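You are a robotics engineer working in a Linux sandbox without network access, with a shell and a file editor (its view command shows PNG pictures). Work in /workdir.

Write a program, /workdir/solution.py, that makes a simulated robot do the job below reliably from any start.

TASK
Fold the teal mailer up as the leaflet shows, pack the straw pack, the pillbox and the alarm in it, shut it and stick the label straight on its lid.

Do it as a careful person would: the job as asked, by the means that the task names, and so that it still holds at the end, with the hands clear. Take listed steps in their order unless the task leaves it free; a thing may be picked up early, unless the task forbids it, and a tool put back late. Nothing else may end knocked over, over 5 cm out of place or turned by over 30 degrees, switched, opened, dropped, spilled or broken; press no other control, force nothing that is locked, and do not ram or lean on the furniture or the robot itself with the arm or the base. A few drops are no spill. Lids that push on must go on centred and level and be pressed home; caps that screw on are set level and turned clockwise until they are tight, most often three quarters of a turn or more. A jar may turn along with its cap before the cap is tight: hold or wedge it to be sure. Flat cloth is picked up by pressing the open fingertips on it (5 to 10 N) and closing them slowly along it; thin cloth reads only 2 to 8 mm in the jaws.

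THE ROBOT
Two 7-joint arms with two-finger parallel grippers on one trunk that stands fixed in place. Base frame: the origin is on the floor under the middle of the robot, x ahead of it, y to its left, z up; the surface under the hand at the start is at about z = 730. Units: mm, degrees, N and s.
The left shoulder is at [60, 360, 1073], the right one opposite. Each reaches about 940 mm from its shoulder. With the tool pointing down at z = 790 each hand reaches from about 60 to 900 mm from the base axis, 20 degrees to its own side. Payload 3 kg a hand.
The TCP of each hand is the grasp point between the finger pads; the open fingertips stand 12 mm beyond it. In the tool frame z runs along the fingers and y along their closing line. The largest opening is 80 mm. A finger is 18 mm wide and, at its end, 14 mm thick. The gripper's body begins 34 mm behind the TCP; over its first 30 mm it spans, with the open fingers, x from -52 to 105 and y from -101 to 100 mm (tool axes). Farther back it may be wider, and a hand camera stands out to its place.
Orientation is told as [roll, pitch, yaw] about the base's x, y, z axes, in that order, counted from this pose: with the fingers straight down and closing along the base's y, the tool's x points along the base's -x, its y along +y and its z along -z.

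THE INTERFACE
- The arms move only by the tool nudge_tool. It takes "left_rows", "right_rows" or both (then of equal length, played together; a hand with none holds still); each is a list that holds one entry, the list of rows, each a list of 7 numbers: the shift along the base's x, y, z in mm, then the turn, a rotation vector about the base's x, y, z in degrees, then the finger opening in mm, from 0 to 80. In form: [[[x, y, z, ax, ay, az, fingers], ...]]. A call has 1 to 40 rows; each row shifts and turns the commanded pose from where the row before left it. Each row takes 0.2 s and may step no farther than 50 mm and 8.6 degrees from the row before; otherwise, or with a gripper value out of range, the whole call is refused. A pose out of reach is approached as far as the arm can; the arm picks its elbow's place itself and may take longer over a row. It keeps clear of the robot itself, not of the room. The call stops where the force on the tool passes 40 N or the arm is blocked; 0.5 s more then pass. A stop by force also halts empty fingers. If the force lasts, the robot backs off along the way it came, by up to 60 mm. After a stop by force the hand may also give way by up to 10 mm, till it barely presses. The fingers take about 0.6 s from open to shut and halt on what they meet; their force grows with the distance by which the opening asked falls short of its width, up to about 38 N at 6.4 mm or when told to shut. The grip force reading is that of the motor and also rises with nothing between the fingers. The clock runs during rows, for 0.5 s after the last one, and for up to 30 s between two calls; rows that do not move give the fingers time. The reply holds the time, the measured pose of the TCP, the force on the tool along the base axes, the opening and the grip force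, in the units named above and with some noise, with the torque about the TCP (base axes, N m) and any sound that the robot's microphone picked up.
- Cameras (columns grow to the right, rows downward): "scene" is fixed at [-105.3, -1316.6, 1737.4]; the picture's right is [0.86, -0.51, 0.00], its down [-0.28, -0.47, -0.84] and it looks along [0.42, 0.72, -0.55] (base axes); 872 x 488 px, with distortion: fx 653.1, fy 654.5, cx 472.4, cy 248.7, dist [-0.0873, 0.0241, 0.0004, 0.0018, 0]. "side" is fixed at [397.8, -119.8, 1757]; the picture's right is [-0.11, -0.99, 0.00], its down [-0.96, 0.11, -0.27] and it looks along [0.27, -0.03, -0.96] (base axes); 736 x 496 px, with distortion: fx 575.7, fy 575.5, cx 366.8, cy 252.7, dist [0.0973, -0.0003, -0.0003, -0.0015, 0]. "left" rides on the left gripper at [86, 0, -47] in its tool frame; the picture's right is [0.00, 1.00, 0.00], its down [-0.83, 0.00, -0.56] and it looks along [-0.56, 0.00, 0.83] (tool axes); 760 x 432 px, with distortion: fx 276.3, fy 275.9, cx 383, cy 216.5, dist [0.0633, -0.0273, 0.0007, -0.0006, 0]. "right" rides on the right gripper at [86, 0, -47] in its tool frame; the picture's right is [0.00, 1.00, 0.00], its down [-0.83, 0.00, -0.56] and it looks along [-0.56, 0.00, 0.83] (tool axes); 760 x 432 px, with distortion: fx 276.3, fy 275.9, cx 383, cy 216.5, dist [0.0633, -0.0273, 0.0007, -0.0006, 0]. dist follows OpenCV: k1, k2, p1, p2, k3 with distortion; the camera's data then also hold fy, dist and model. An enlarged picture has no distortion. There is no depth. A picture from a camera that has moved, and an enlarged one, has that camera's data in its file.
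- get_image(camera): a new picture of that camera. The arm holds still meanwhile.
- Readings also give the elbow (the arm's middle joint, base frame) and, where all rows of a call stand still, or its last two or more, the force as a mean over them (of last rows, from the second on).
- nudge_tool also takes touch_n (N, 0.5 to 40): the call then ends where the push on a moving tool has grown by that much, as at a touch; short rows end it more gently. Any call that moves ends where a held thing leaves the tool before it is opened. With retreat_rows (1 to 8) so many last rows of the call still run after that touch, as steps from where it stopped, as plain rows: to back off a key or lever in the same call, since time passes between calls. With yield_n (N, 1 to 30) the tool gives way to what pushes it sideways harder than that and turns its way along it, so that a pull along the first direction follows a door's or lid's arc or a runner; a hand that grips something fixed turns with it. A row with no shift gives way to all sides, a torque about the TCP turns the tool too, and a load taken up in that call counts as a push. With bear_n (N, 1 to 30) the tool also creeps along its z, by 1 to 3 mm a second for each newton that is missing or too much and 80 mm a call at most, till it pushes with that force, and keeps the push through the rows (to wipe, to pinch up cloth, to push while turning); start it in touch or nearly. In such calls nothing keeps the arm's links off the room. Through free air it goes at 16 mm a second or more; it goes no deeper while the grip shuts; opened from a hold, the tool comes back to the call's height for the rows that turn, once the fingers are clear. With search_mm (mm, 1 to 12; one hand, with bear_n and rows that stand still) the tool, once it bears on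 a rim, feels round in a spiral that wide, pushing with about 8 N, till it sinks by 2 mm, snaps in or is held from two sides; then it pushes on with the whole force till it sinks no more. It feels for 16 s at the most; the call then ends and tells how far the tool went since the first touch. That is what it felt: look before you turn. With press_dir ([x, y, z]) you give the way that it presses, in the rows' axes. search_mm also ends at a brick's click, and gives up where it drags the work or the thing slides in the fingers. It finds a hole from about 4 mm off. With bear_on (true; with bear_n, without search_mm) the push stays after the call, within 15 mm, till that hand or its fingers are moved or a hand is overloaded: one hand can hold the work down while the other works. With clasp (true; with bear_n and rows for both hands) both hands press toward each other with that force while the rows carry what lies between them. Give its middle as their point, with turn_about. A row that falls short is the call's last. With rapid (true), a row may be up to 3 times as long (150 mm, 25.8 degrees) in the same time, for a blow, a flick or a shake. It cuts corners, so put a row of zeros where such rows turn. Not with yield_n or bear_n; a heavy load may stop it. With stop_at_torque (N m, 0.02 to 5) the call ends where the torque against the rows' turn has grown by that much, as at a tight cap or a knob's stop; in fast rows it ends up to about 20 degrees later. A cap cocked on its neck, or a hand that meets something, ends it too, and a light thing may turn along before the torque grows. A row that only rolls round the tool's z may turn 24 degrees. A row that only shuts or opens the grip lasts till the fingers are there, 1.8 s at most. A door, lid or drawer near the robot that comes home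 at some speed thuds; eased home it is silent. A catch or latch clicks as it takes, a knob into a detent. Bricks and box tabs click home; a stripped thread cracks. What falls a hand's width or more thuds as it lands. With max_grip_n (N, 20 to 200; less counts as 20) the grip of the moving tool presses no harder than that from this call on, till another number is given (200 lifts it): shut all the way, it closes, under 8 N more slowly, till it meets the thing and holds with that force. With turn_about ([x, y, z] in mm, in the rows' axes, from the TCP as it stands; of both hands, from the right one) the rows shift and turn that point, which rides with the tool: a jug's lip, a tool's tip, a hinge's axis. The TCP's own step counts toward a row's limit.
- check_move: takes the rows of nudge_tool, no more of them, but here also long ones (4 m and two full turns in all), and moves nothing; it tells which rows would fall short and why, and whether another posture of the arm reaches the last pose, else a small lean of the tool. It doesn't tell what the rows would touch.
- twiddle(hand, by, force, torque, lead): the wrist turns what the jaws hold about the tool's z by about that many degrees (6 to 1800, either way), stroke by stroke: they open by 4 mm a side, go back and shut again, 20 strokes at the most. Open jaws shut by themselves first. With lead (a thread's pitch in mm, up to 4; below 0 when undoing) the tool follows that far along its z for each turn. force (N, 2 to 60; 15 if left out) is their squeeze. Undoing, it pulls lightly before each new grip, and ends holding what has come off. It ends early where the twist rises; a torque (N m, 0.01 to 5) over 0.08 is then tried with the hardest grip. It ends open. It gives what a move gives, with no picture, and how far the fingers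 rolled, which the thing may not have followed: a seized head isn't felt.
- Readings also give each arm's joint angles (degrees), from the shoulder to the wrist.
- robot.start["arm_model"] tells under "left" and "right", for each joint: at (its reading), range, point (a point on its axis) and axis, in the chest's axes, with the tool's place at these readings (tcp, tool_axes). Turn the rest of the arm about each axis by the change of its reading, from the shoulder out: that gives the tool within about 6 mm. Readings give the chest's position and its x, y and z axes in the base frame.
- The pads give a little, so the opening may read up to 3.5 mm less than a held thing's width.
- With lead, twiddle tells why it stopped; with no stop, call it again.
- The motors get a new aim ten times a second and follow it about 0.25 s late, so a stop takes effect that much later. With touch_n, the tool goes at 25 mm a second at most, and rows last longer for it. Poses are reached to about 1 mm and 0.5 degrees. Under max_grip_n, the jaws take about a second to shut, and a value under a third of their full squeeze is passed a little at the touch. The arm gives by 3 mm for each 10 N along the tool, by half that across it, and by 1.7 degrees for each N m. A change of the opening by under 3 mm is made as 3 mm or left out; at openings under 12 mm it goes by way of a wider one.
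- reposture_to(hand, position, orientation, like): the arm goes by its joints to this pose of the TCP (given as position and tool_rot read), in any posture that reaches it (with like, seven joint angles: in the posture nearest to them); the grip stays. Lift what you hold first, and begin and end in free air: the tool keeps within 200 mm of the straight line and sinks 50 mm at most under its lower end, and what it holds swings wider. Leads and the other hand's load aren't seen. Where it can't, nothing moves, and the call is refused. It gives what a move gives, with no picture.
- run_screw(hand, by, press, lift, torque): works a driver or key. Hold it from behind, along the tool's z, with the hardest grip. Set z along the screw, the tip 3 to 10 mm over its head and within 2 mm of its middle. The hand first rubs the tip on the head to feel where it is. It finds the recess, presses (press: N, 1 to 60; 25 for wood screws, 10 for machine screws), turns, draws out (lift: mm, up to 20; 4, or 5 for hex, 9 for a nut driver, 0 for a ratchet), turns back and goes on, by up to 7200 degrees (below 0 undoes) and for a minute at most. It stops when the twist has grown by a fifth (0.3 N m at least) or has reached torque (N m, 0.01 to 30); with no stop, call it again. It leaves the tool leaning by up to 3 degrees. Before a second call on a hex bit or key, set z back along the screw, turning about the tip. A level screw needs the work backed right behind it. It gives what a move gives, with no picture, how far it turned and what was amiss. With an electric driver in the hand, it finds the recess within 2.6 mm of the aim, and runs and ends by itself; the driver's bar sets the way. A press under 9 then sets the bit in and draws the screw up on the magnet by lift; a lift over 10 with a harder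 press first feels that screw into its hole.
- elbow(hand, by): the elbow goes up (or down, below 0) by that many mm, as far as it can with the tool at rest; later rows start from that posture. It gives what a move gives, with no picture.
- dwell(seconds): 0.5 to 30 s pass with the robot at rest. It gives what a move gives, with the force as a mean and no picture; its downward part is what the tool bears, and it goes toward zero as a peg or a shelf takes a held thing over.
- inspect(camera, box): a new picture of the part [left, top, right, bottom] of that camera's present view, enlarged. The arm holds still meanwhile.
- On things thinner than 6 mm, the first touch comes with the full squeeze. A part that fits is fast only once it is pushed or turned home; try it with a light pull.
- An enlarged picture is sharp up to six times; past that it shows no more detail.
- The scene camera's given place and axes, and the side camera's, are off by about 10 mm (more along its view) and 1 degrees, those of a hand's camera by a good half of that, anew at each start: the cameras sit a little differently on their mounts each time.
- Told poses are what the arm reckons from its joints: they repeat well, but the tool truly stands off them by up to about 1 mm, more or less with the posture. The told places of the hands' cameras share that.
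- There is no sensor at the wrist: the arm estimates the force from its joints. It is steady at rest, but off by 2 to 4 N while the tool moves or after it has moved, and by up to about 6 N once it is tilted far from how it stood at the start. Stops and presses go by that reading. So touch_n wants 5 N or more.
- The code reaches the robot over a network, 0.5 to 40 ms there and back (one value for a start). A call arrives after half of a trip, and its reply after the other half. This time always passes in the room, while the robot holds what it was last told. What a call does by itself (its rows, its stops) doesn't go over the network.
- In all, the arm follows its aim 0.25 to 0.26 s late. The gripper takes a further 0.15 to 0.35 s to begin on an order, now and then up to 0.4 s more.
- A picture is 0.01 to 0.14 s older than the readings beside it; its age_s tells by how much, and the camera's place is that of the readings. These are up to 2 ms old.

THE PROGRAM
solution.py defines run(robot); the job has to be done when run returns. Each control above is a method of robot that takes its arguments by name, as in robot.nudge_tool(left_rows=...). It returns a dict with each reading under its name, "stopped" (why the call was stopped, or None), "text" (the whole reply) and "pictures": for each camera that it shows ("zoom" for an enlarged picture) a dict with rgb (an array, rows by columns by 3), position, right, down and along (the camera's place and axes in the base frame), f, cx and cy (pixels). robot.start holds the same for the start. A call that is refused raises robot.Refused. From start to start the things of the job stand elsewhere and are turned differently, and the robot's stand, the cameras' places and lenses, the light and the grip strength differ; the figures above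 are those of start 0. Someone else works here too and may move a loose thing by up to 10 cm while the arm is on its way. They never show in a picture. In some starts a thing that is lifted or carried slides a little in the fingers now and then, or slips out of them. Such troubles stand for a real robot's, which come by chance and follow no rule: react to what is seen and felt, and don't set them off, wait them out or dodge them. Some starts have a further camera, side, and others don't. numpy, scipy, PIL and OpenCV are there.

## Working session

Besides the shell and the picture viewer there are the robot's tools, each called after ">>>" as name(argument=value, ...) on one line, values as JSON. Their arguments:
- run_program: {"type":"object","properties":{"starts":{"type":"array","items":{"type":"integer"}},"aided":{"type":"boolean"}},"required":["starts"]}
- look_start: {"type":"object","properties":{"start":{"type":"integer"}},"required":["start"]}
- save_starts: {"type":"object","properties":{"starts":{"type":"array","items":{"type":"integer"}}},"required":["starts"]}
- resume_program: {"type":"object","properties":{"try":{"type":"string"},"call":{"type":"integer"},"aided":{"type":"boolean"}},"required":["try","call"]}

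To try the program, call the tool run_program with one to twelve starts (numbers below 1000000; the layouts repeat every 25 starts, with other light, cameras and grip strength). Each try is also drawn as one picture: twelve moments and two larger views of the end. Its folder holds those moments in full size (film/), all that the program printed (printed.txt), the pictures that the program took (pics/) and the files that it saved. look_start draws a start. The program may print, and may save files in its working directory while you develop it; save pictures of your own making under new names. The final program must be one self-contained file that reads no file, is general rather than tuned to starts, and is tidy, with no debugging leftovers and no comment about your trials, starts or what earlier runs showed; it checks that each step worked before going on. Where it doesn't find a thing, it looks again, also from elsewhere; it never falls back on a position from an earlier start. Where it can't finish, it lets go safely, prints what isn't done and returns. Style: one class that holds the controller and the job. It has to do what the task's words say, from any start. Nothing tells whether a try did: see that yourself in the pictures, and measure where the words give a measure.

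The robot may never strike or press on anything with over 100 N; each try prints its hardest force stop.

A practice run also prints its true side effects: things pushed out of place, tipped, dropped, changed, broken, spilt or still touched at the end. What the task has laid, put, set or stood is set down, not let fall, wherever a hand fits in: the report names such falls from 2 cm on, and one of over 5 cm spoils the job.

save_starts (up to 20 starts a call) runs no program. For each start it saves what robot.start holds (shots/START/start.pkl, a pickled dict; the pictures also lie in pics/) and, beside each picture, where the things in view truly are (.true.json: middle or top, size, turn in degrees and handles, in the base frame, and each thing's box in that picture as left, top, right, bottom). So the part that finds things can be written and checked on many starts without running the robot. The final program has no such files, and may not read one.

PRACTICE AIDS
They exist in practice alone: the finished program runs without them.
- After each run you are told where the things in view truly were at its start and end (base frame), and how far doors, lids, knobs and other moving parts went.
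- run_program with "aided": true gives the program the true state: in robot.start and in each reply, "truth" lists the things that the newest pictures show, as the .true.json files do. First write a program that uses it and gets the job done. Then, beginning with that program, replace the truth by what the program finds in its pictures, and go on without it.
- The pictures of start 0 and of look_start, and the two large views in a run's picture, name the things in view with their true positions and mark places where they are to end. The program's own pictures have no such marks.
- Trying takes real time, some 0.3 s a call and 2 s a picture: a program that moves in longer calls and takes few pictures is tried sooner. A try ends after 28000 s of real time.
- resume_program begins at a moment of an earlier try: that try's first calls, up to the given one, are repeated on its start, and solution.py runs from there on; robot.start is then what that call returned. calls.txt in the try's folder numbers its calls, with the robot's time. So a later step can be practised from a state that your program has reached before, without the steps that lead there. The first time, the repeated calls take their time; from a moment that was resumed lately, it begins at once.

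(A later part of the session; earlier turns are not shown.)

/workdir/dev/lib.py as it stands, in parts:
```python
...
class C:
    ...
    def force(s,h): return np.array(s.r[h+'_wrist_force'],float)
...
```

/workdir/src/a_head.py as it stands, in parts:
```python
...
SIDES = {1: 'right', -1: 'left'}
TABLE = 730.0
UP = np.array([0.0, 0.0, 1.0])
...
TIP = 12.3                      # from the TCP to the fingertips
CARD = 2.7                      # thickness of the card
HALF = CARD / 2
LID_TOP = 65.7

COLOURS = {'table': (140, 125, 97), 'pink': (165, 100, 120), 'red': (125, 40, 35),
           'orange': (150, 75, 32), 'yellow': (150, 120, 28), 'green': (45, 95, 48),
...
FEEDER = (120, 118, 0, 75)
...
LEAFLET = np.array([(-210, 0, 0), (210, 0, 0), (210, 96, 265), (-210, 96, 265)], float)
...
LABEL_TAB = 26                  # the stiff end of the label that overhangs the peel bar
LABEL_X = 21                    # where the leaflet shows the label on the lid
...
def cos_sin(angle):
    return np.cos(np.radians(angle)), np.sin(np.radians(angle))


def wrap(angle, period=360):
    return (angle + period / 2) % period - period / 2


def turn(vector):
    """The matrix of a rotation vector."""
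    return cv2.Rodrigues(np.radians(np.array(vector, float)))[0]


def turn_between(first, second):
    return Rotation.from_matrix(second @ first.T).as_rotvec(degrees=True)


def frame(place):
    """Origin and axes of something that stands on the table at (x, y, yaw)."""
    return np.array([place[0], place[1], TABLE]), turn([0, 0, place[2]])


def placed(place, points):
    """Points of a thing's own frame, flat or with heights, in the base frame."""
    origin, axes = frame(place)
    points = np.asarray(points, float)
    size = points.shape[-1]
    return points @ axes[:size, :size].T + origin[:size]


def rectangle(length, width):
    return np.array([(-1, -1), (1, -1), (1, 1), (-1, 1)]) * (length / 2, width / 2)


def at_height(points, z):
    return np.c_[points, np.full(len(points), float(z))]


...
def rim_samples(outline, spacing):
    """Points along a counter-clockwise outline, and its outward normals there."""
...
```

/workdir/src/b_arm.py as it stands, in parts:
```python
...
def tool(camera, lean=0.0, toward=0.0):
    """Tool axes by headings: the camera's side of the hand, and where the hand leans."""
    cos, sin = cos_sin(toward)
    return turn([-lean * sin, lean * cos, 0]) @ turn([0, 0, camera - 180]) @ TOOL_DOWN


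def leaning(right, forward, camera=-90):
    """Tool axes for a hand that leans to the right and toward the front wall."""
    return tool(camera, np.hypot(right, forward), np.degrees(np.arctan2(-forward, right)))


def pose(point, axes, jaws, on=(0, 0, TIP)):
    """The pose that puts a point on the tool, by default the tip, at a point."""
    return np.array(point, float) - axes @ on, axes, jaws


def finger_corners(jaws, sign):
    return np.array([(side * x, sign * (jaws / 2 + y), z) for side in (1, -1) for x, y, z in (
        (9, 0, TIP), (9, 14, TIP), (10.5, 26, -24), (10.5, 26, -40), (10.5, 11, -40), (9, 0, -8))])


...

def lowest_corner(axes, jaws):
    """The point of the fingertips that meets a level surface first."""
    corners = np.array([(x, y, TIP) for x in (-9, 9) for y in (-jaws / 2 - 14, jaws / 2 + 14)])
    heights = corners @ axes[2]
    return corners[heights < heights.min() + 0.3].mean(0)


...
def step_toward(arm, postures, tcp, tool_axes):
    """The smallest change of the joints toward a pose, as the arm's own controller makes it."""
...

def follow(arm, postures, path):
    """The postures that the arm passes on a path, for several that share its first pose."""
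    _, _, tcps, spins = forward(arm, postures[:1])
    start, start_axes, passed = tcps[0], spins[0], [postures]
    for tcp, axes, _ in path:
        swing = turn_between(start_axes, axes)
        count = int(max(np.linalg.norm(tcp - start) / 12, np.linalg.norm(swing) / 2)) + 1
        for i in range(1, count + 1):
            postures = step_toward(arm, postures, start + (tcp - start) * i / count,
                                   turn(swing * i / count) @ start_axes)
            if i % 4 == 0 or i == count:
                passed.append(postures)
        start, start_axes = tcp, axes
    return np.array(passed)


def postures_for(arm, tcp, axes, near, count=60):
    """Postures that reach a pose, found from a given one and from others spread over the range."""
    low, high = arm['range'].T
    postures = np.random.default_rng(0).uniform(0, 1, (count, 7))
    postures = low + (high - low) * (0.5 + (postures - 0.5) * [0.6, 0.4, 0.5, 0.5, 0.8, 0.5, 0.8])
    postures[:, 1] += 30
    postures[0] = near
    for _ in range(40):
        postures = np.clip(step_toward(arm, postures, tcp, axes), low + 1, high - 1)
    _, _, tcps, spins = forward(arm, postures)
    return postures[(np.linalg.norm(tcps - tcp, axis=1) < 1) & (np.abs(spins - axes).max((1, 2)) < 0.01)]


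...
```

```bash
cd /workdir; grep -h feel runs/*/printed.txt | head -20; grep -rh "out of reach" runs/*/printed.txt | cut -c1-300 | head -3; grep -h "SHORT" runs/*/printed.txt | cut -c1-250 | head -5; python3 - <<'E'
import pickle,numpy as np
for s in(6,0,13):
    d=pickle.load(open(f'/workdir/shots/{s}/start.pkl','rb')); print(np.array(d['arm_model']['right']['point']).tolist(),d['chest position'])
E
cat runs/055_start6/solution.py; cat runs/055_start6/printed.txt | cut -c1-170; cat runs/052_start6/printed.txt | cut -c1-170 | head -50
```

```text
  feel 2.900000000000091 -0.09999999999990905 -0.2999999999999545 7.1 [(np.float64(0.1), np.float64(7.3)), (np.float64(0.1), np.float64(5.0)), (np.float64(0.1), np.float64(2.3)), (np.float64(0.1), np.float64(2.1))]
  feel 3.7000000000000455 0.40000000000009095 0.0 6.2 [(np.float64(0.0), np.float64(3.3)), (np.float64(0.0), np.float64(3.2)), (np.float64(0.0), np.float64(0.3)), (np.float64(1.5), np.float64(0.5))]
left hand out of reach, approached as far as the arm can: row 6 (row 6: the arm would meet the other arm; short by 12.0 mm and 0.0 degrees)
chest axes: [[1.0, -0.0001, -0.0001], [0.0001, 1.0, 0.0], [0.0001, 0.0, 1.0]] ['stopped', 'text', 't', 'left_position', 'left_tool_rot', 'left_wrist_force', 'left_ft_torque', 'left_gripper_width', 'left_grasp_force', 'left_joint angles', 'left_elbow', 'left hand out of reach, approached as far as th
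SHORT left  row 9 (row 9: the arm is stretched; short by 5.0 mm and 1.0 degrees)
SHORT left  row 1 (row 1: the arm is stretched; short by 21.0 mm and 4.0 degrees)
SHORT left  row 5 (row 5: the arm is stretched; short by 3.0 mm and 0.0 degrees)
SHORT left  row 3 (row 3: the arm is stretched; short by 4.0 mm and 0.0 degrees)
SHORT left  row 3 (row 3: the arm is stretched; short by 6.0 mm and 1.0 degrees)
[[60.0, -360.0, 0.0], [60.0, -360.0, 0.0], [21.7, -375.9, 313.3], [89.9, -330.8, 323.9], [404.8, -127.6, 206.5], [404.8, -127.6, 206.5], [479.1, -80.3, 99.5]] [0.1, -0.0, 1073.0]
[[60.0, -360.0, 0.0], [60.0, -360.0, 0.0], [-41.5, -370.0, 299.1], [34.3, -351.0, 325.5], [387.3, -275.7, 170.5], [387.3, -275.7, 170.5], [473.6, -258.5, 63.6]] [-0.1, 0.0, 1072.9]
[[60.0, -360.0, 0.0], [60.0, -360.0, 0.0], [53.6, -361.8, 315.9], [129.2, -328.8, 317.6], [472.5, -179.3, 199.2], [472.5, -179.3, 199.2], [553.3, -144.2, 92.2]] [-0.2, 0.0, 1073.0]
import sys,time; sys.path.insert(0,'/workdir/dev')
from seq import *
def run(robot):
    c=B(robot); c.frame(480,-1,-90)
    try:
        c.pic('left'); c.pic('side'); c.fine(); s_close(c)
    except Abort: c.pic('scene')
start 727.9 l[ 14.8  43.8 160.9] e[-0.2 -0.1  0.7] F[-0.8 -2.5  0.9] [7.7, 85.2] [0.3 0.6 1. ] -90.0 0 
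in 729.8 l[ 14.7  18.6 156.3] e[-0.3 -0.3  0.1] F[-1.4 -1.6  0.8] [7.7, 85.2] [0.3 0.6 1. ] -90.0 0 
in 731.5 l[ 15.    2.5 145.3] e[ 0.1 -0.5  0.4] F[0.4 0.3 0.3] [19.0, 86.0] [-0.7  0.6  1. ] -90.0 0 
   gap 37 j7 j7
in 733.0 l[ 15.1  -6.7 132.1] e[ 0.1 -0.1 -0.1] F[-1.  -0.6  1.5] [28.6, 88.9] [-0.7  0.6  1. ] -90.0 0 
   gap 34 j7 j7
in 734.3 l[ 15.  -10.6 119.4] e[-0.  -0.2  1.6] F[-0.3 -1.6  2.9] [35.9, 99.6] [-0.7  0.6  1. ] -90.0 0 
   gap 33 j7 j7
in 735.5 l[ 15.1 -11.9 108.3] e[ 0.1 -0.4  1.6] F[-0.3 -0.9  2. ] [41.6, 109.4] [-0.7  0.6  1. ] -90.0 0 
   gap 34 j7 j7
in 736.6 l[ 15.1 -14.1  99.2] e[ 0.1 -1.   1.6] F[-1.5 -2.   2.1] [47.9, 114.3] [-0.7  0.6  1. ] -90.0 0 
   gap 37 j7 j7
in 738.0 l[ 15.3 -17.   93.9] e[ 0.4 -1.3  2.8] F[-1.  -1.8  2.9] [54.6, 110.1] [-0.7  1.6  1. ] -91.0 0 
   gap 39 j7 j7
in 738.9 l[ 15.1 -18.5  86.5] e[ 0.2 -0.1  1.9] F[-2.7 -0.7  4.3] [59.8, 115.2] [-0.7  1.6  1. ] -91.0 0 
in 740.5 l[ 15.1 -23.5  85.1] e[ 0.1 -0.   1.1] F[-1.5  0.7  2. ] [61.4, 107.0] [-0.7  1.6  1. ] -91.0 0 
   gap 37 j7 j7
in 741.6 l[ 15.  -30.8  89.6] e[0.  0.2 0.4] F[-0.9  1.   2.1] [64.3, 106.3] [-0.7  1.6  1. ] -90.0 0 
   gap 33 j7 j7
in 743.0 l[ 14.9 -36.3  92.7] e[-0.1  0.5  1.2] F[0.3 1.7 2.3] [67.6, 105.3] [-0.7  1.6  1. ] -90.0 0 
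   gap 30 j7 j7
in 743.9 l[ 15.4 -40.6  85.9] e[0.5 0.5 0.4] F[-0.4 -0.1  3.7] [76.3, 101.0] [-0.7  1.6  1. ] -90.0 0 
   gap 31 j7 j7
in 745.0 l[ 15.3 -42.2  77. ] e[0.4 0.5 1.6] F[-1.1  0.4  5.1] [84.8, 94.5] [-0.7  1.6  1. ] -90.0 0 
pressed 747.5 l[ 15.5 -42.   69.5] e[0. 0. 0.] F[-3.  -3.6 12.4] [91.5, 88.1] [-0.7  1.6  1. ] -90.0 0 
   gap 32 j7 j7
up 754.3 l[ 14.8 -42.7  75.8] e[0. 0. 0.] F[ 0.6 -1.6 -0.7] [91.3, 88.3] [0.3 1.6 1. ] -90.0 0 
   gap 30 j7 j7
{'right outer wall': 89.6, 'right front ear': 89.5, 'right inner wall': 85.2, 'right back ear': 89.5, 'right wall top': 94.1, 'tuck flap': 89.4, 'right lid wing': 100.0, 
plan j3 -18,5 gap 20 lim 21,21 obst 13,122 j5 -27..-5 j6min -12
  repost 1.6 [ 1.2 -0.  -1.2 -0.  -0.2  0.1  0.2] 
  repost 1.2 [-16.9  -0.1  17.   -0.    0.9   0.   -0.7] 
hold 499.4 r[156.3 -55.9  37.3] e[0. 0. 0.] F[ 2.9 -2.6 17.6] [5.9, 9.9, 89.3, 88.4] [-0.3  0.3  2. ] -91.0 0 
   gap 39 j7 j7
pinch 504.9 l[-19.3  27.9 197.5] e[ 0.8 -1.2  0.5] F[-1.2 -1.1  0.1] r[156.  -55.9  37.1] e[-0.2 -0.  -0.2] F[ 2.9 -2.  18.3] [8.1, 9.5, 90.0, 88.4] [-0.3  0.3  2. ] -91.
   gap 31 bulge j7
   gap 35 bulge j7
(-90, 120) 513.7 l[-19.7 134.5  96.1] e[0.3 0.5 1.5] F[0.6 0.5 3.5] [-88.8, 119.7, 89.0, 88.3] [-0.3  0.3  1. ] -91.0 0 
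   gap 34 j7 j7
(-96, 132) 514.7 l[-19.7 130.4  83.3] e[ 0.3 -0.   1. ] F[-3.6  0.1  4.1] [-95.2, 132.1, 89.1, 88.3] [-0.3  0.3  1. ] -91.0 0 
   gap 32 j7 j7
(-101, 143) 515.6 l[-19.5 126.   71. ] e[ 0.5 -0.3 -0.3] F[-3.4  0.7  3.9] [-100.9, 143.6, 89.1, 88.3] [-0.3  0.3  1. ] -91.0 0 
      left f+/tuck flap -0.0; f-/tuck flap 0.2; body/back wall 1.1; body/lid 1.2
back 529.6 l[-19.4 124.5 142. ] e[ 0.7  0.1 -0.7] F[-0.5 -0.9  0.1] r[155.5 -55.8  37.3] e[-0.7  0.1  0. ] F[ 1.5 -1.4 17.7] [-63.1, 88.9, 90.0, 88.3] [-0.3  0.3  2. ] -9
out 532.7 [-61.6, 85.6, 90.0, 88.3] [-0.3  0.3  2. ] -91.0 0 
away 534.4 [-61.6, 85.6, 90.0, 88.3] [-0.3  0.3  1. ] -91.0 0 
off 536.1 [-61.6, 85.6, 90.0, 88.3] [ 0.7 -0.7  1. ] -91.0 0 
{'right lid wing': -0.8, 'right wall top': 90.9, 'left lid wing': 88.3, 'left wall top': 89.8, 'right outer wall': 89.6, 'right inner wall': 88.5, 'right back ear': 89.4,
plan j3 14,10 gap 83 lim 23,27 obst 57,95 j5 1..70 j6min 26
  repost 1.6 [-0.4 -0.1  0.4  0.   0.2 -0.   0.1] 
  repost 1.7 [ 1.2 -0.1 -1.1  0.1 -0.2  0.1  0.1] 
hold 547.5 l[-49.6 -52.   37.5] e[ 0.5 -0.5 -0.5] F[ 0.4 -2.5  0.6] [-0.8, -61.6] [ 0.2 -0.2  2. ] -91.0 1 
  wing 553.2 r[ 94.   73.9 114.8] e[ 0.4  0.3 -1.4] F[1.2 0.  0.4] [9.7, -46.4] [0.2 0.8 3. ] -91.0 1 
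  wing 555.7 r[ 61.   58.5 133.2] e[-0.3 -0.1 -0.1] F[ 4.1 -0.1  2.4] [104.2, -52.3] [ 0.2 -0.2  2. ] -90.0 0 
  wing 558.0 r[ 28.6  78.1 105.6] e[ 0.   0.1 -0.8] F[2.1 0.5 2. ] [167.8, -72.1] [-0.8  0.8  2. ] -90.0 0 
      right f-/right lid wing -0.8; nbox/tuck flap 3.4; f-/lid 4.1
      left f-/front wall -0.1; f+/front wall 0.1
  out 571.9 [100.3, -72.3] [ 0.2 -0.2  2. ] -91.0 0 
  off 574.2 [100.3, -72.3] [0.1 3.8 1. ] -91.0 0 
end 576.9 [100.3, -72.3] [-0.2  0.4  1. ] -91.0 0 
plan j3 12,8 gap 80 lim 26,23 obst 58,96 j5 -1..67 j6min 26
  repost 1.6 [-8.5  0.1  8.6 -0.1  0.2  0.1  0.1] 
hold 583.6 r[ 50.  -51.6  38.1] e[ 0.1 -0.2  0.1] F[-0.4 -0.7  2.3] [88.2, -72.3] [-0.2 -0.6  2. ] -91.0 0 
  wing 589.2 l[-93.1  74.3 115.8] e[ 0.5  0.8 -0.4] F[-1.8 -1.7  2.6] [88.1, -60.5] [-0.2 -0.6  2. ] -91.0 0 
  wing 591.7 l[-60.7  58.9 132.7] e[ 0.6  0.2 -0.5] F[-2.1 -1.5  2. ] [103.1, -60.2] [-0.2 -0.6  2. ] -91.0 0 
  wing 594.0 l[-28.5  78.2 106.3] e[ 0.2  0.2 -0.1] F[-2.9 -0.5  3.4] [168.2, -71.9] [ 0.8 -0.6  2. ] -91.0 0 
      left f+/left lid wing 0.1; nbox/tuck flap 4.1; f+/lid 4.9
      right f-/front wall -0.0; f+/front wall 0.3
  out 608.1 [96.2, -75.2] [-0.2 -0.6  2. ] -91.0 0 
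  off 610.4 [96.2, -75.2] [-0.2 -0.6  1. ] -91.0 0 
end 613.1 [96.2, -75.2] [-0.4  0.4  1. ] -91.0 0 
{'right lid wing': 100.2, 'right wall top': 90.5, 'left lid wing': 96.2, 'left wall top': 89.3, 'right outer wall': 89.6, 'right inner wall': 88.9, 'right back ear': 89.4
{'name': 'straw pack', 'centre': [598.0, 343.0, 738.0], 'size': [130.0, 36.0, 16.0], 'yaw': -98.0, 'tilt': 0, 'foot_top_z': [730.0, 746.0]}
grip 34.3 38.7 [599.1 342.9 749.9]
weight [-1.6  0.7  0.8]
down 628.5 l[-0.8  3.4 27. ] e[-0.8  1.4 -0. ] F[-1.1 -0.2  2.9] [-61.6] [-0.4  0.4  1. ] -91.0 0 
      left body/front wall 0.4; body/lid 2.8; f-/front wall 3.2
up 633.2 [-61.3] [ 0.6 -0.6  1. ] -91.0 0 
{'name': 'straw pack', 'centre': [500.0, -10.0, 741.0], 'size': [130.0, 36.0, 16.0], 'yaw': -91.0, 'tilt': 0, 'foot_top_z': [733.0, 749.0]}
```

```bash
cd /workdir; python3 - <<'E'
p='src/b_arm.py'; s=open(p).read()
a=s.index("def finger_corners"); b=s.index("def lowest_corner")
s=s[:a]+'''def lifted(start, height, jaws=None):
    return start[0] + height * UP, start[1], start[2] if jaws is None else jaws


def gripping(start, jaws):
    return start[0], start[1], jaws


def overhead(start):
    """The pose straight above one, at the height at which hands travel."""
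    return lifted(start, max(0, TABLE + TRAVEL + TIP - start[0][2]))


def posed(place, poses, side=1):
    """Poses of a thing's own frame in the base frame; mirrored for the left side."""
    origin, axes = frame(place)
    return [(origin + axes @ (tcp * [side, 1, 1]), axes @ (spin * [[side], [1], [1]] * [1, side, 1]), jaws)
            for tcp, spin, jaws in poses]


def heading(hand, axes):
    """How far a hand is turned from the middle of its range, in which its camera is outward."""
    return wrap(np.degrees(np.arctan2(axes[1, 0], axes[0, 0])) - (90 if hand == 'left' else -100))


def divided(starts, paths, speed, spin):
    """Cuts the paths of one or both hands into poses that lie one row apart."""
    steps, starts = [], dict(starts)
    for goals in zip(*paths.values()):
        legs = {}
        for hand, (tcp, axes, jaws) in zip(paths, goals):
            start, start_axes, _ = starts[hand]
            yaw = heading(hand, axes) - heading(hand, start_axes)
            yaw = yaw * UP * (abs(yaw) > 120)
            legs[hand] = tcp - start, yaw, turn_between(turn(yaw) @ start_axes, axes), jaws
        count = max(int(max(np.linalg.norm(shift) / speed, (abs(yaw[2]) + np.linalg.norm(rest)) / spin) + 0.999)
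                    for shift, yaw, rest, _ in legs.values())
        for part in np.linspace(0, 1, max(count, 1) + 1)[1:]:
            steps.append({hand: (starts[hand][0] + part * shift,
                                 turn(part * rest) @ turn(part * yaw) @ starts[hand][1], jaws)
                          for hand, (shift, yaw, rest, jaws) in legs.items()})
        starts.update(steps[-1])
    return steps


def finger_corners(jaws, sign):
    return np.array([(side * x, sign * (jaws / 2 + y), z) for side in (1, -1) for x, y, z in (
        (9, 0, TIP), (9, 14, TIP), (10.5, 26, -24), (10.5, 26, -40), (10.5, 11, -40), (9, 0, -8))])


# Boxes as their lowest and highest corners. The first of each set widens with the jaws.
HAND_BOXES = np.array([((-10, -19, -34), (10, 19, TIP)), ((-22, -101, -112), (22, 101, -34)),
                       ((-52, -14, -90), (0, 14, -45)), ((28, -17, -104), (112, 17, -45)),
                       ((-44, -44, -290), (44, 44, -105))], float)
BLANK_BOXES = np.array([((-228, -53, 0), (228, 53, 30)), ((-138, -114, 0), (138, 205, 30)),
                        ((-78, 0, 0), (78, 272, 30))], float)


def box_gap(boxes, poses, points):
    """How near some boxes, carried through poses, come to points; below zero they touch."""
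    origins, axes, jaws = (np.array(column) for column in zip(*poses))
    local = (points - origins[:, None]) @ axes
    gaps = []
    for number, (low, high) in enumerate(boxes):
        half = (high - low) / 2 + (number == 0) * jaws[:, None, None] * [0, 0.5, 0]
        gaps.append((np.abs(local - (low + high) / 2) - half).max(-1).min())
    return min(gaps)


def block_points(place, size):
    rim = rim_samples(rectangle(*size[:2]), 12)[0]
    return placed(place, np.vstack([at_height(rim, z) for z in np.arange(size[3], 0, -25)]))


def leaflet_points(place):
    across, up = np.mgrid[0:1:22j, 0.03:1:12j].reshape(2, -1, 1)
    return placed(place, LEAFLET[0] + across * (LEAFLET[1] - LEAFLET[0]) + up * (LEAFLET[3] - LEAFLET[0]))


'''+s[b:]
a=s.index("def follow"); b=s.index("def postures_for")
s=s[:a]+'''def follow(arm, postures, path):
    """The postures that the arm has at each pose of a path, for several that it may start in."""
    _, _, tcps, spins = forward(arm, postures[:1])
    start, start_axes, passed = tcps[0], spins[0], [postures]
    for tcp, axes, _ in path:
        swing = turn_between(start_axes, axes)
        count = int(max(np.linalg.norm(tcp - start) / 12, np.linalg.norm(swing) / 2.5) + 0.95)
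        for i in range(1, count + 1):
            postures = step_toward(arm, postures, start + (tcp - start) * i / count,
                                   turn(swing * i / count) @ start_axes)
        passed.append(postures)
        start, start_axes = tcp, axes
    return np.array(passed)


def overreach(arm, poses):
    """By how much the farthest of some poses lies beyond the arm's comfortable reach."""
    return max(np.linalg.norm(tcp - 210 * axes[:, 2] - arm['points'][0]) for tcp, axes, _ in poses) - 800


'''+s[b:]
open(p,'w').write(s)
p='src/a_head.py'; s=open(p).read()
s=s.replace("LID_TOP = 65.7\n","LID_TOP = 65.7\nTRAVEL = 250                    # fingertips at this height pass over the upright lid\n")
open(p,'w').write(s)
E
cat > src/c_paths.py <<'E'


# ---------------------------------------------------------------------------- the hands' paths
# A path is a dict of strokes; a stroke is (poses in the mailer's frame, mm a row, degrees a row).

def resting_on(point, axes, jaws):
    return pose(point, axes, jaws, lowest_corner(axes, jaws))


REST = pose((170, 0, TRAVEL), tool(0, 12, 0), 80)
# Ways to hold the mailer down: the pose at the touch, and the force.
HOLDS = {'beside the floor': (resting_on((100, 32, CARD), tool(90, 15, 90), 80), 24),
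         'floor': (resting_on((10, -12, CARD), tool(-90), 80), 21),
         'floor, clear of the lid': (resting_on((10, 0, CARD), tool(-90, 15, -90), 80), 20),
         'outer wall': (resting_on((147, 0, CARD), tool(0, 20, 0), 50), 20),
         'inner wall': (resting_on((192, 0, CARD), tool(0, 10, 0), 64), 20),
         'top of the front wall': (pose((55, -57, 63.5), leaning(-15, 0), 0, (0, 95, -34)), 19),
         'top of the side wall': (pose((86.5, -15, 65.2), tool(0), 0, (-52, 0, -45)), 20)}


def poses_of(path):
    return [step for poses, _, _ in path.values() for step in poses]


def front_wall_path():
    """One pad hooks the wall where it overhangs the table, raises it and bends it well over."""
    def hook(out, z, lean, jaws, depth):
        return pose((58, -51.5 - out, z), tool(0, lean, -90), jaws, (0, jaws / 2, TIP - depth))

    def swung(angle):
        cos, sin = cos_sin(angle)
        length, depth = (62.5, np.interp(angle, [30, 90], [6, 12])) if angle <= 90 else (50, 0)
        return hook(length * cos + HALF * sin - np.interp(angle, [0, 15, 40, 80], [2, 4, 3, 0]),
                    HALF + length * sin - HALF * cos, np.interp(angle, [50, 90], [18, 5]),
                    np.interp(angle, [45, 90], [80, 30]), depth)

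    return dict(approach=([hook(76, 60, 18, 80, 6), hook(76, 14, 18, 80, 6)], 25, 8),
                touch=([hook(71, 0, 18, 80, 6), hook(61.5, 0, 18, 80, 6)], 2, 8),
                lift=([swung(angle) for angle in (4, 8, 14, 20, 30, 40, 50, 60, 70, 80, 90)], 3, 8),
                bend=([swung(angle) for angle in (105, 120, 135, 145, 151)], 4, 8),
                leave=([hook(out, z, 5, 30, 0) for out, z in ((-25, 48), (15, 50), (15, 100))], 10, 8))


BACK_LENGTH = 219.8             # from the back wall's crease to the end of the tuck flap


def back_curl_path():
    """The fingertips push the far edge till the card bows up, then get under it and lift it."""
    def tip(out, z, lean=0, depth=0):
        return pose((0, 51.5 + out, z), tool(-90, lean, 90), 70, (9, 0, TIP - depth))

    def swung(angle):
        cos, sin = cos_sin(angle)
        return tip((BACK_LENGTH - 3) * cos, (BACK_LENGTH - 3) * sin, np.interp(angle, [40, 60], [25, 18]), 22)

    bow = ((215.5, 14, 5), (212.4, 26, 10), (206, 43, 15), (198, 60, 18), (190, 76, 20),
           (200, 58, 15), (212, 35, 10), (219, 22, 8), (232, 18, 8))
    return dict(approach=([tip(BACK_LENGTH + 8, 70), tip(BACK_LENGTH + 8, 12)], 25, 8),
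                hover=([tip(BACK_LENGTH + 8, 4)], 4, 8),
                touch=([tip(BACK_LENGTH - 4, 0.8)], 2, 8),
                bow=([tip(*point) for point in bow], 3, 2),
                wedge=([tip(232, 10, 25), tip(210, 10, 25)], 3, 8),
                hook=([swung(angle) for angle in (10, 15, 20)], 4, 2),
                lift=([swung(angle) for angle in (25, 30, 40, 50, 60)], 8, 2),
                leave=([swung(angle) for angle in (50, 40, 30, 22)]
                       + [tip(BACK_LENGTH + 15, 60, 20), tip(BACK_LENGTH + 15, 140, 10)], 12, 8))


def back_wall_path():
    """The fingers push the raised back upright, slide down to the wall and bend that well over."""
    def push(angle, length, lean, depth=0):
        cos, sin = cos_sin(angle)
        return pose((35, 51.5 + length * cos + HALF * sin, HALF + length * sin - HALF * cos),
                    tool(-90, lean, 90), 30, (9, 0, TIP - depth))

    over = ((100, 190, 24), (112, 190, 26), (124, 188, 28))
    back = ((138, 52, 20), (126, 60, 28), (126, 100, 28), (122, 150, 28), (112, 195, 26),
            (95, 195, 24), (80, 205, 20))
    return dict(approach=([push(30, BACK_LENGTH + 50, 20), push(22, BACK_LENGTH + 12, 22, 22),
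                           push(28, BACK_LENGTH - 6, 22, 22)], 15, 8),
                lift=([push(angle, BACK_LENGTH - 6, 22, 22) for angle in range(40, 91, 10)], 14, 8),
                over=([push(*point) for point in over], 14, 8),
                down=([push(128, 150, 28), push(128, 100, 28)], 14, 8),
                bend=([push(*point) for point in ((126, 52, 28), (138, 52, 20), (146, 52, 12), (155, 52, 10))], 5, 8),
                leave=([push(*point) for point in back], 12, 8))


def front_pinch(jaws, z=38):
    return pose((40, -53 - 0.11 * z, z), tool(0, 7, -90), jaws)


SIDE_LENGTH = 131               # from the outer wall's crease to the end of the inner wall


def side_curl_path():
    """The fingertips push a side's edge till it bows up, so that they can get under it later."""
    def tip(beyond, z, lean=0):
        return pose((93.3 + SIDE_LENGTH + beyond, 0, z), tool(0, lean, 0), 50, (-9, 0, TIP))

    bow = ((-5, 10, 5), (-8, 22, 10), (-14, 36, 15), (-22, 48, 18), (-28, 54, 20),
           (-12, 36, 15), (2, 22, 10), (15, 22, 10))
    return dict(approach=([tip(9, 60), tip(9, 12)], 25, 8),
                hover=([tip(9, 4)], 4, 8),
                touch=([tip(-4, 0.8)], 2, 8),
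                bow=([tip(*point) for point in bow], 3, 2),
                leave=([tip(20, 100)], 30, 8))


def ear_push(end, angle, length, z, axes, jaws, fingers, height):
    """The pose in which fingers touch the ear at the front (end -1) or back (1) from outside."""
    cos, sin = cos_sin(angle)
    along, inward = np.array([cos, -end * sin, 0]), np.array([-sin, -end * cos, 0])
    corners = np.array([(side * (9 + up / 24), finger * (jaws / 2 + out * (14 + up / 3)), TIP - up)
                        for side in (1, -1) for finger in fingers for out in (0, 1) for up in (0, height)])
    lead = corners @ axes.T @ inward
    weights = np.exp(lead - lead.max())
    tcp = [90, end * 52.5, 0] + length * along - HALF * inward - axes @ (weights @ corners / weights.sum())
    tcp[2] += z - min((tcp + axes @ [0, finger * (jaws / 2 + 7), TIP])[2] for finger in fingers)
    return tcp, axes, jaws


EAR_BENDS = (0, 15, 32, 50, 70, 90, 108, 125, 140, 155, 165)
EAR_RETURNS = (140, 115, 90, 70)


def back_ear_path():
    """One finger reaches behind the ear, under the lid's wing, and sweeps it well inward."""
    def push(angle, out=0, up=0):
        yaw, lean, z, jaws = (np.interp(angle, (-16, 15, 50, 90, 125, 155), values) for values in (
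            (0, 0, -30, -70, -90, -90), (37, 30, 25, 25, 26, 30), (30, 30, 33, 35, 35, 36), (80, 64, 34, 34, 34, 34)))
        return ear_push(1, angle, 38 + out, z + up, tool(yaw, lean, yaw), jaws, (-1,), 14)

    return dict(approach=([push(-26, 60, 50), push(-26, 30, 5), push(-26)], 20, 8),
                bend=([push(angle) for angle in EAR_BENDS], 6, 5),
                leave=([push(angle) for angle in EAR_RETURNS] + [push(70, 0, 60)], 10, 8))


def front_ear_path():
    def push(angle, up=0):
        right, forward, length, z = (np.interp(angle, (0, 45, 90, 130, 155), values) for values in (
            (8, 20, 21, 15, 12), (14, 12, 6, 6, 6), (41, 41, 37, 33, 35), (26, 28, 29, 28, 27)))
        return ear_push(-1, angle, length, z + up, leaning(right, forward), 0, (1, -1), 18)

    return dict(approach=([push(-36, 70), push(-36)], 20, 8),
                bend=([push(angle) for angle in EAR_BENDS], 6, 5),
                leave=([push(angle) for angle in EAR_RETURNS] + [push(70, 70)], 10, 8))


def roll_path():
    """Raises a side, rolls its inner wall over the ears, and pinches the double wall together."""
    def tip(out, z, lean=22, depth=0):
        return pose((93.3 + out, -15, z), tool(0, lean, 0), 0, (-9, 0, TIP - depth))

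    def heel(x, z, lean, jaws):
        return pose((x, -22, z), leaning(lean, 11), jaws, (0, jaws / 2 + 14, TIP))

    def pad(x, z, jaws, lean=0, forward=0):
        return pose((x, -22, z), leaning(lean, forward), jaws, (0, jaws / 2, TIP))

    lift = [tip(*(SIDE_LENGTH + 1) * np.array(cos_sin(angle)), 24, 20) for angle in (14, 20, 30, 42, 55)]
    over = ((118, 107, 22, 40), (93, 110, 22, 80), (72, 107, 22, 80), (56, 95, 22, 80),
            (45, 80, 22, 80), (40, 73, 21, 80))
    return dict(approach=([tip(SIDE_LENGTH + 16, 120), tip(SIDE_LENGTH + 16, 30)], 25, 8),
                wedge=([tip(SIDE_LENGTH + 16, 9.5), tip(SIDE_LENGTH - 6, 9.5)], 4, 8),
                lift=(lift + [pose((162, -18, 88), leaning(24, 7, -45), 0), heel(143, 97, 22, 0)], 6, 6),
                over=([heel(*point) for point in over], 4, 8),
                down=([pad(50, 52, 56, 14, 8), pad(54, 38, 48, 6, 3), pad(60, 29, 44)], 4, 8),
                pinch=([pad(70, 26, 28), pad(78, 25, 20)] + [pad(85.3, 25, 8)] * 5, 4, 8),
                leave=([pad(72, 100, 36, 0, 10)], 15, 8))


def lid_point(x, tilt, up, flap=0, along=0, out=0):
    """A point up the lid, which tilts forward from upright, and along its flap; out of their faces."""
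    (cos, sin), (flap_cos, flap_sin) = cos_sin(tilt), cos_sin(tilt + flap)
    return np.array([x, 51.5 - up * sin - along * flap_sin + out * flap_cos,
                     63 + HALF + up * cos + along * flap_cos + out * flap_sin])


FLAP_BEND = 118                 # the flap keeps some spring, which is what holds the lid shut
FLAP_REST = 0.6 * FLAP_BEND


def flap_path():
    """Pinches the tuck flap, and bends it forward while it takes the lid back out of the way."""
    def pinch(tilt, flap, jaws=0, along=35):
        return pose(lid_point(20, tilt, 100, flap, along), tool(0, tilt + flap, -90), jaws)

    bend = ((-5, 15), (-20, 30), (-35, 46), (-52, 64), (-68, 82), (-80, 95), (-90, 106), (-101, FLAP_BEND))
    return dict(approach=([pinch(7, 10, 70, 90), pinch(7, 10, 70)], 20, 8),
                pinch=([pinch(7, 10)] * 5, 8, 4),
                bend=([pinch(*angles) for angles in bend], 8, 4),
                ease=([pinch(-80, 94), pinch(-62, FLAP_REST + 2)], 8, 4),
                leave=([pinch(-62, FLAP_REST + 2, 30)] * 3 + [pinch(-62, FLAP_REST + 2, 30, 100)], 20, 8))


def wing_path():
    """One pad hooks a wing of the lid, which leans back, and bends it well over the lid."""
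    def hook(out, z, lean, jaws, tilt=0, up=42, back=28):
        lid, axes = turn([32 + tilt, 0, 0]), leaning(lean, -back)
        tcp, _, _ = pose((82 + out, up, z), axes, jaws, (0, -jaws / 2, TIP))
        return lid_point(0, 0, 0) + lid @ tcp, lid @ axes, jaws

    def swung(angle, tilt=0):
        lean = np.interp(angle, [0, 60], [32, 43])
        cos, sin = cos_sin(angle)
        inward = np.array(cos_sin(90 - lean) if angle < 90 - lean else (cos, sin))
        out, z = (54 * np.array([cos, sin]) - 12 * inward
                  + np.interp(angle, [120, 160], [HALF, 7]) * np.array([sin, -cos]))
        return hook(out, z, lean, np.interp(angle, [30, 90], [80, 40]), tilt,
                    np.interp(angle, [60, 130], [42, 37]), np.interp(angle, [100, 160], [28, 14]))

    bend = ((0, 0), (20, 3), (40, 3), (60, 3), (80, 2), (100, 0), (120, -3), (135, -6), (148, -9), (158, -11))
    return dict(approach=([hook(66, 70, 32, 80), hook(58, -22, 32, 80), hook(47, -22, 32, 80)], 20, 8),
                bend=([swung(*angles) for angles in bend], 6, 5),
                leave=([swung(135, -5), swung(110, -2), swung(85), hook(16, 44, 43, 40), hook(60, 90, 35, 40)], 12, 8))


def front_clamp(jaws, z=38):
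    return pose((50, -51.5, z), tool(0), jaws)


def packing_path(shift, width, z):
    """Takes an item, gripped 8 mm over its foot, down between the front wall and the lid."""
    lean = 10 if z < 30 else 6
    low = max(z + 9 + width / 2 * cos_sin(lean)[1], 27)

    def tip(y, height, jaws=0, x=shift):
        return pose((x, y, height), tool(0, lean, -90), jaws)

    return dict(bring=([tip(-30, 130, x=230), tip(-30, 130)], 25, 8),
                approach=([tip(-15, 95), tip(3, low + 25)], 15, 8),
                lower=([tip(3, low)], 4, 8),
                leave=([tip(3, low + 25, width + 6), tip(-15, 95, width + 6), tip(-40, 170, width + 6)], 15, 8))


def lid_raising_path():
    """The fingers push the lid from behind, far enough forward that it stays about upright."""
    def push(tilt, lean, depth, up=101):
        return pose(lid_point(25, tilt, up, out=HALF), tool(-90, lean, 90), 0, (9, 0, TIP - depth))

    return dict(approach=([push(-40, 20, -90, 150), push(-76, 20, 12, 115), push(-76, 20, 12)], 25, 8),
                bend=([push(tilt, 20, 14) for tilt in (-60, -45, -30)] + [push(-18, 15, 14), push(0, 10, 0, 82)]
                      + [push(tilt, 5, 0, 80) for tilt in (20, 35, 50)], 7, 4),
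                leave=([push(tilt, 5, 0, 80) for tilt in (35, 20, 0)] + [push(-5, 5, 0, 170)], 15, 8))


def closing_path(jaws=46):
    """The fingers straddle the flap's crease, curl the flap in past the front wall and push it home."""
    def straddle(tilt, flap, below):
        rear = lid_point(-15, tilt, 100 - below, out=HALF)
        front = min((lid_point(-15, tilt, 100, flap, along, HALF) for along in np.arange(20, 56, 0.25)),
                    key=lambda point: abs(np.linalg.norm(point - rear) - jaws))
        _, y, z = rear - front
        return pose((rear + front) / 2, tool(0, np.degrees(np.arctan2(z, y)), -90), jaws)

    def push(tilt, lean, below):
        return pose(lid_point(-15, tilt, 100 - below, out=HALF), tool(0, lean, -90), jaws, (0, -jaws / 2, TIP))

    curl = [straddle(*angles) for angles in (
        (8, FLAP_REST, 14), (20, FLAP_REST + 4, 20), (30, 85, 27), (38, 100, 35),
        (44, 110, 41), (50, 115, 44), (56, 115, 45), (62, 114, 45))]
    home = [push(*angles) for angles in ((64, 20, 40), (66, 8, 34), (70, -5, 30), (78, -12, 28), (86, -12, 28))]
    tcp, axes, _ = curl[0]
    return dict(approach=([(tcp + [0, 25, 90], axes, jaws), (tcp + [0, 25, 6], axes, jaws)], 25, 8),
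                curl=(curl, 4, 4), home=(home, 4, 4))


def peeling_path(lean=45):
    """In the label's frame: pinches its tab in the plane that runs through the tab's root, and peels."""
    cos, sin = cos_sin(lean)
    root = LABEL_TAB - 40

    def tip(y, z, jaws=0):
        return pose((0, y, FEEDER[3] + z), tool(0, lean, -90), jaws)

    y, z = root - 13 * sin, 13 * cos
    return dict(approach=([tip(-90, 90, 50), tip(y - 32, z + 2, 50)], 20, 8),
                enter=([tip(y, z, 50)], 4, 8),
                pinch=([tip(y, z)] * 6, 4, 8),
                peel=([tip(y, z) for y, z in ((-18, 26), (-5, 48), (5, 70), (5, 110))], 4, 8))


def laying_path():
    """Lowers the hanging label till its far end lies on the lid; draws the fingers off its tab."""
    def tip(y, z, jaws=0):
        return pose((LABEL_X, y, LID_TOP + z), tool(0, 52, -90), jaws)

    return dict(approach=([tip(-9, 130), tip(-9, 58)], 15, 8),
                lay=([tip(-9, 44), tip(-16, 31), tip(-21.5, 19)], 3, 8),
                release=([tip(-17.5, 24, 13)] * 4, 3, 8),
                leave=([tip(-25, 26, 13), tip(-40, 30, 13), tip(-60, 34, 13)], 3, 8),
                away=([tip(-70, 130, 13)], 25, 8))


LABEL_PIN = resting_on((LABEL_X, 32, LID_TOP), tool(90, 32, 90), 0)


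def stage_poses(*uses):
    """All poses that the right (1) and the left hand (-1) pass, from (side, poses) pairs."""
    return {side: [step for other, poses in uses if other == side for step in poses] for side in SIDES}


def holding(*names):
    return [HOLDS[name][0] for name in names]


WALL_STAGE = stage_poses((1, holding('beside the floor', 'floor', 'inner wall')), (-1, poses_of(front_wall_path())),
                         (-1, poses_of(back_curl_path())), (-1, poses_of(back_wall_path())))
BOX_STAGE = stage_poses(
    *[(side, poses_of(path)) for side in SIDES
      for path in (side_curl_path(), back_ear_path(), front_ear_path(), roll_path(), wing_path())],
    *[(side, holding('outer wall', 'top of the front wall')) for side in SIDES],
    (1, holding('top of the side wall') + poses_of(laying_path())),
    (-1, poses_of(flap_path()) + poses_of(lid_raising_path())))
E
```

```text
(no output)
```

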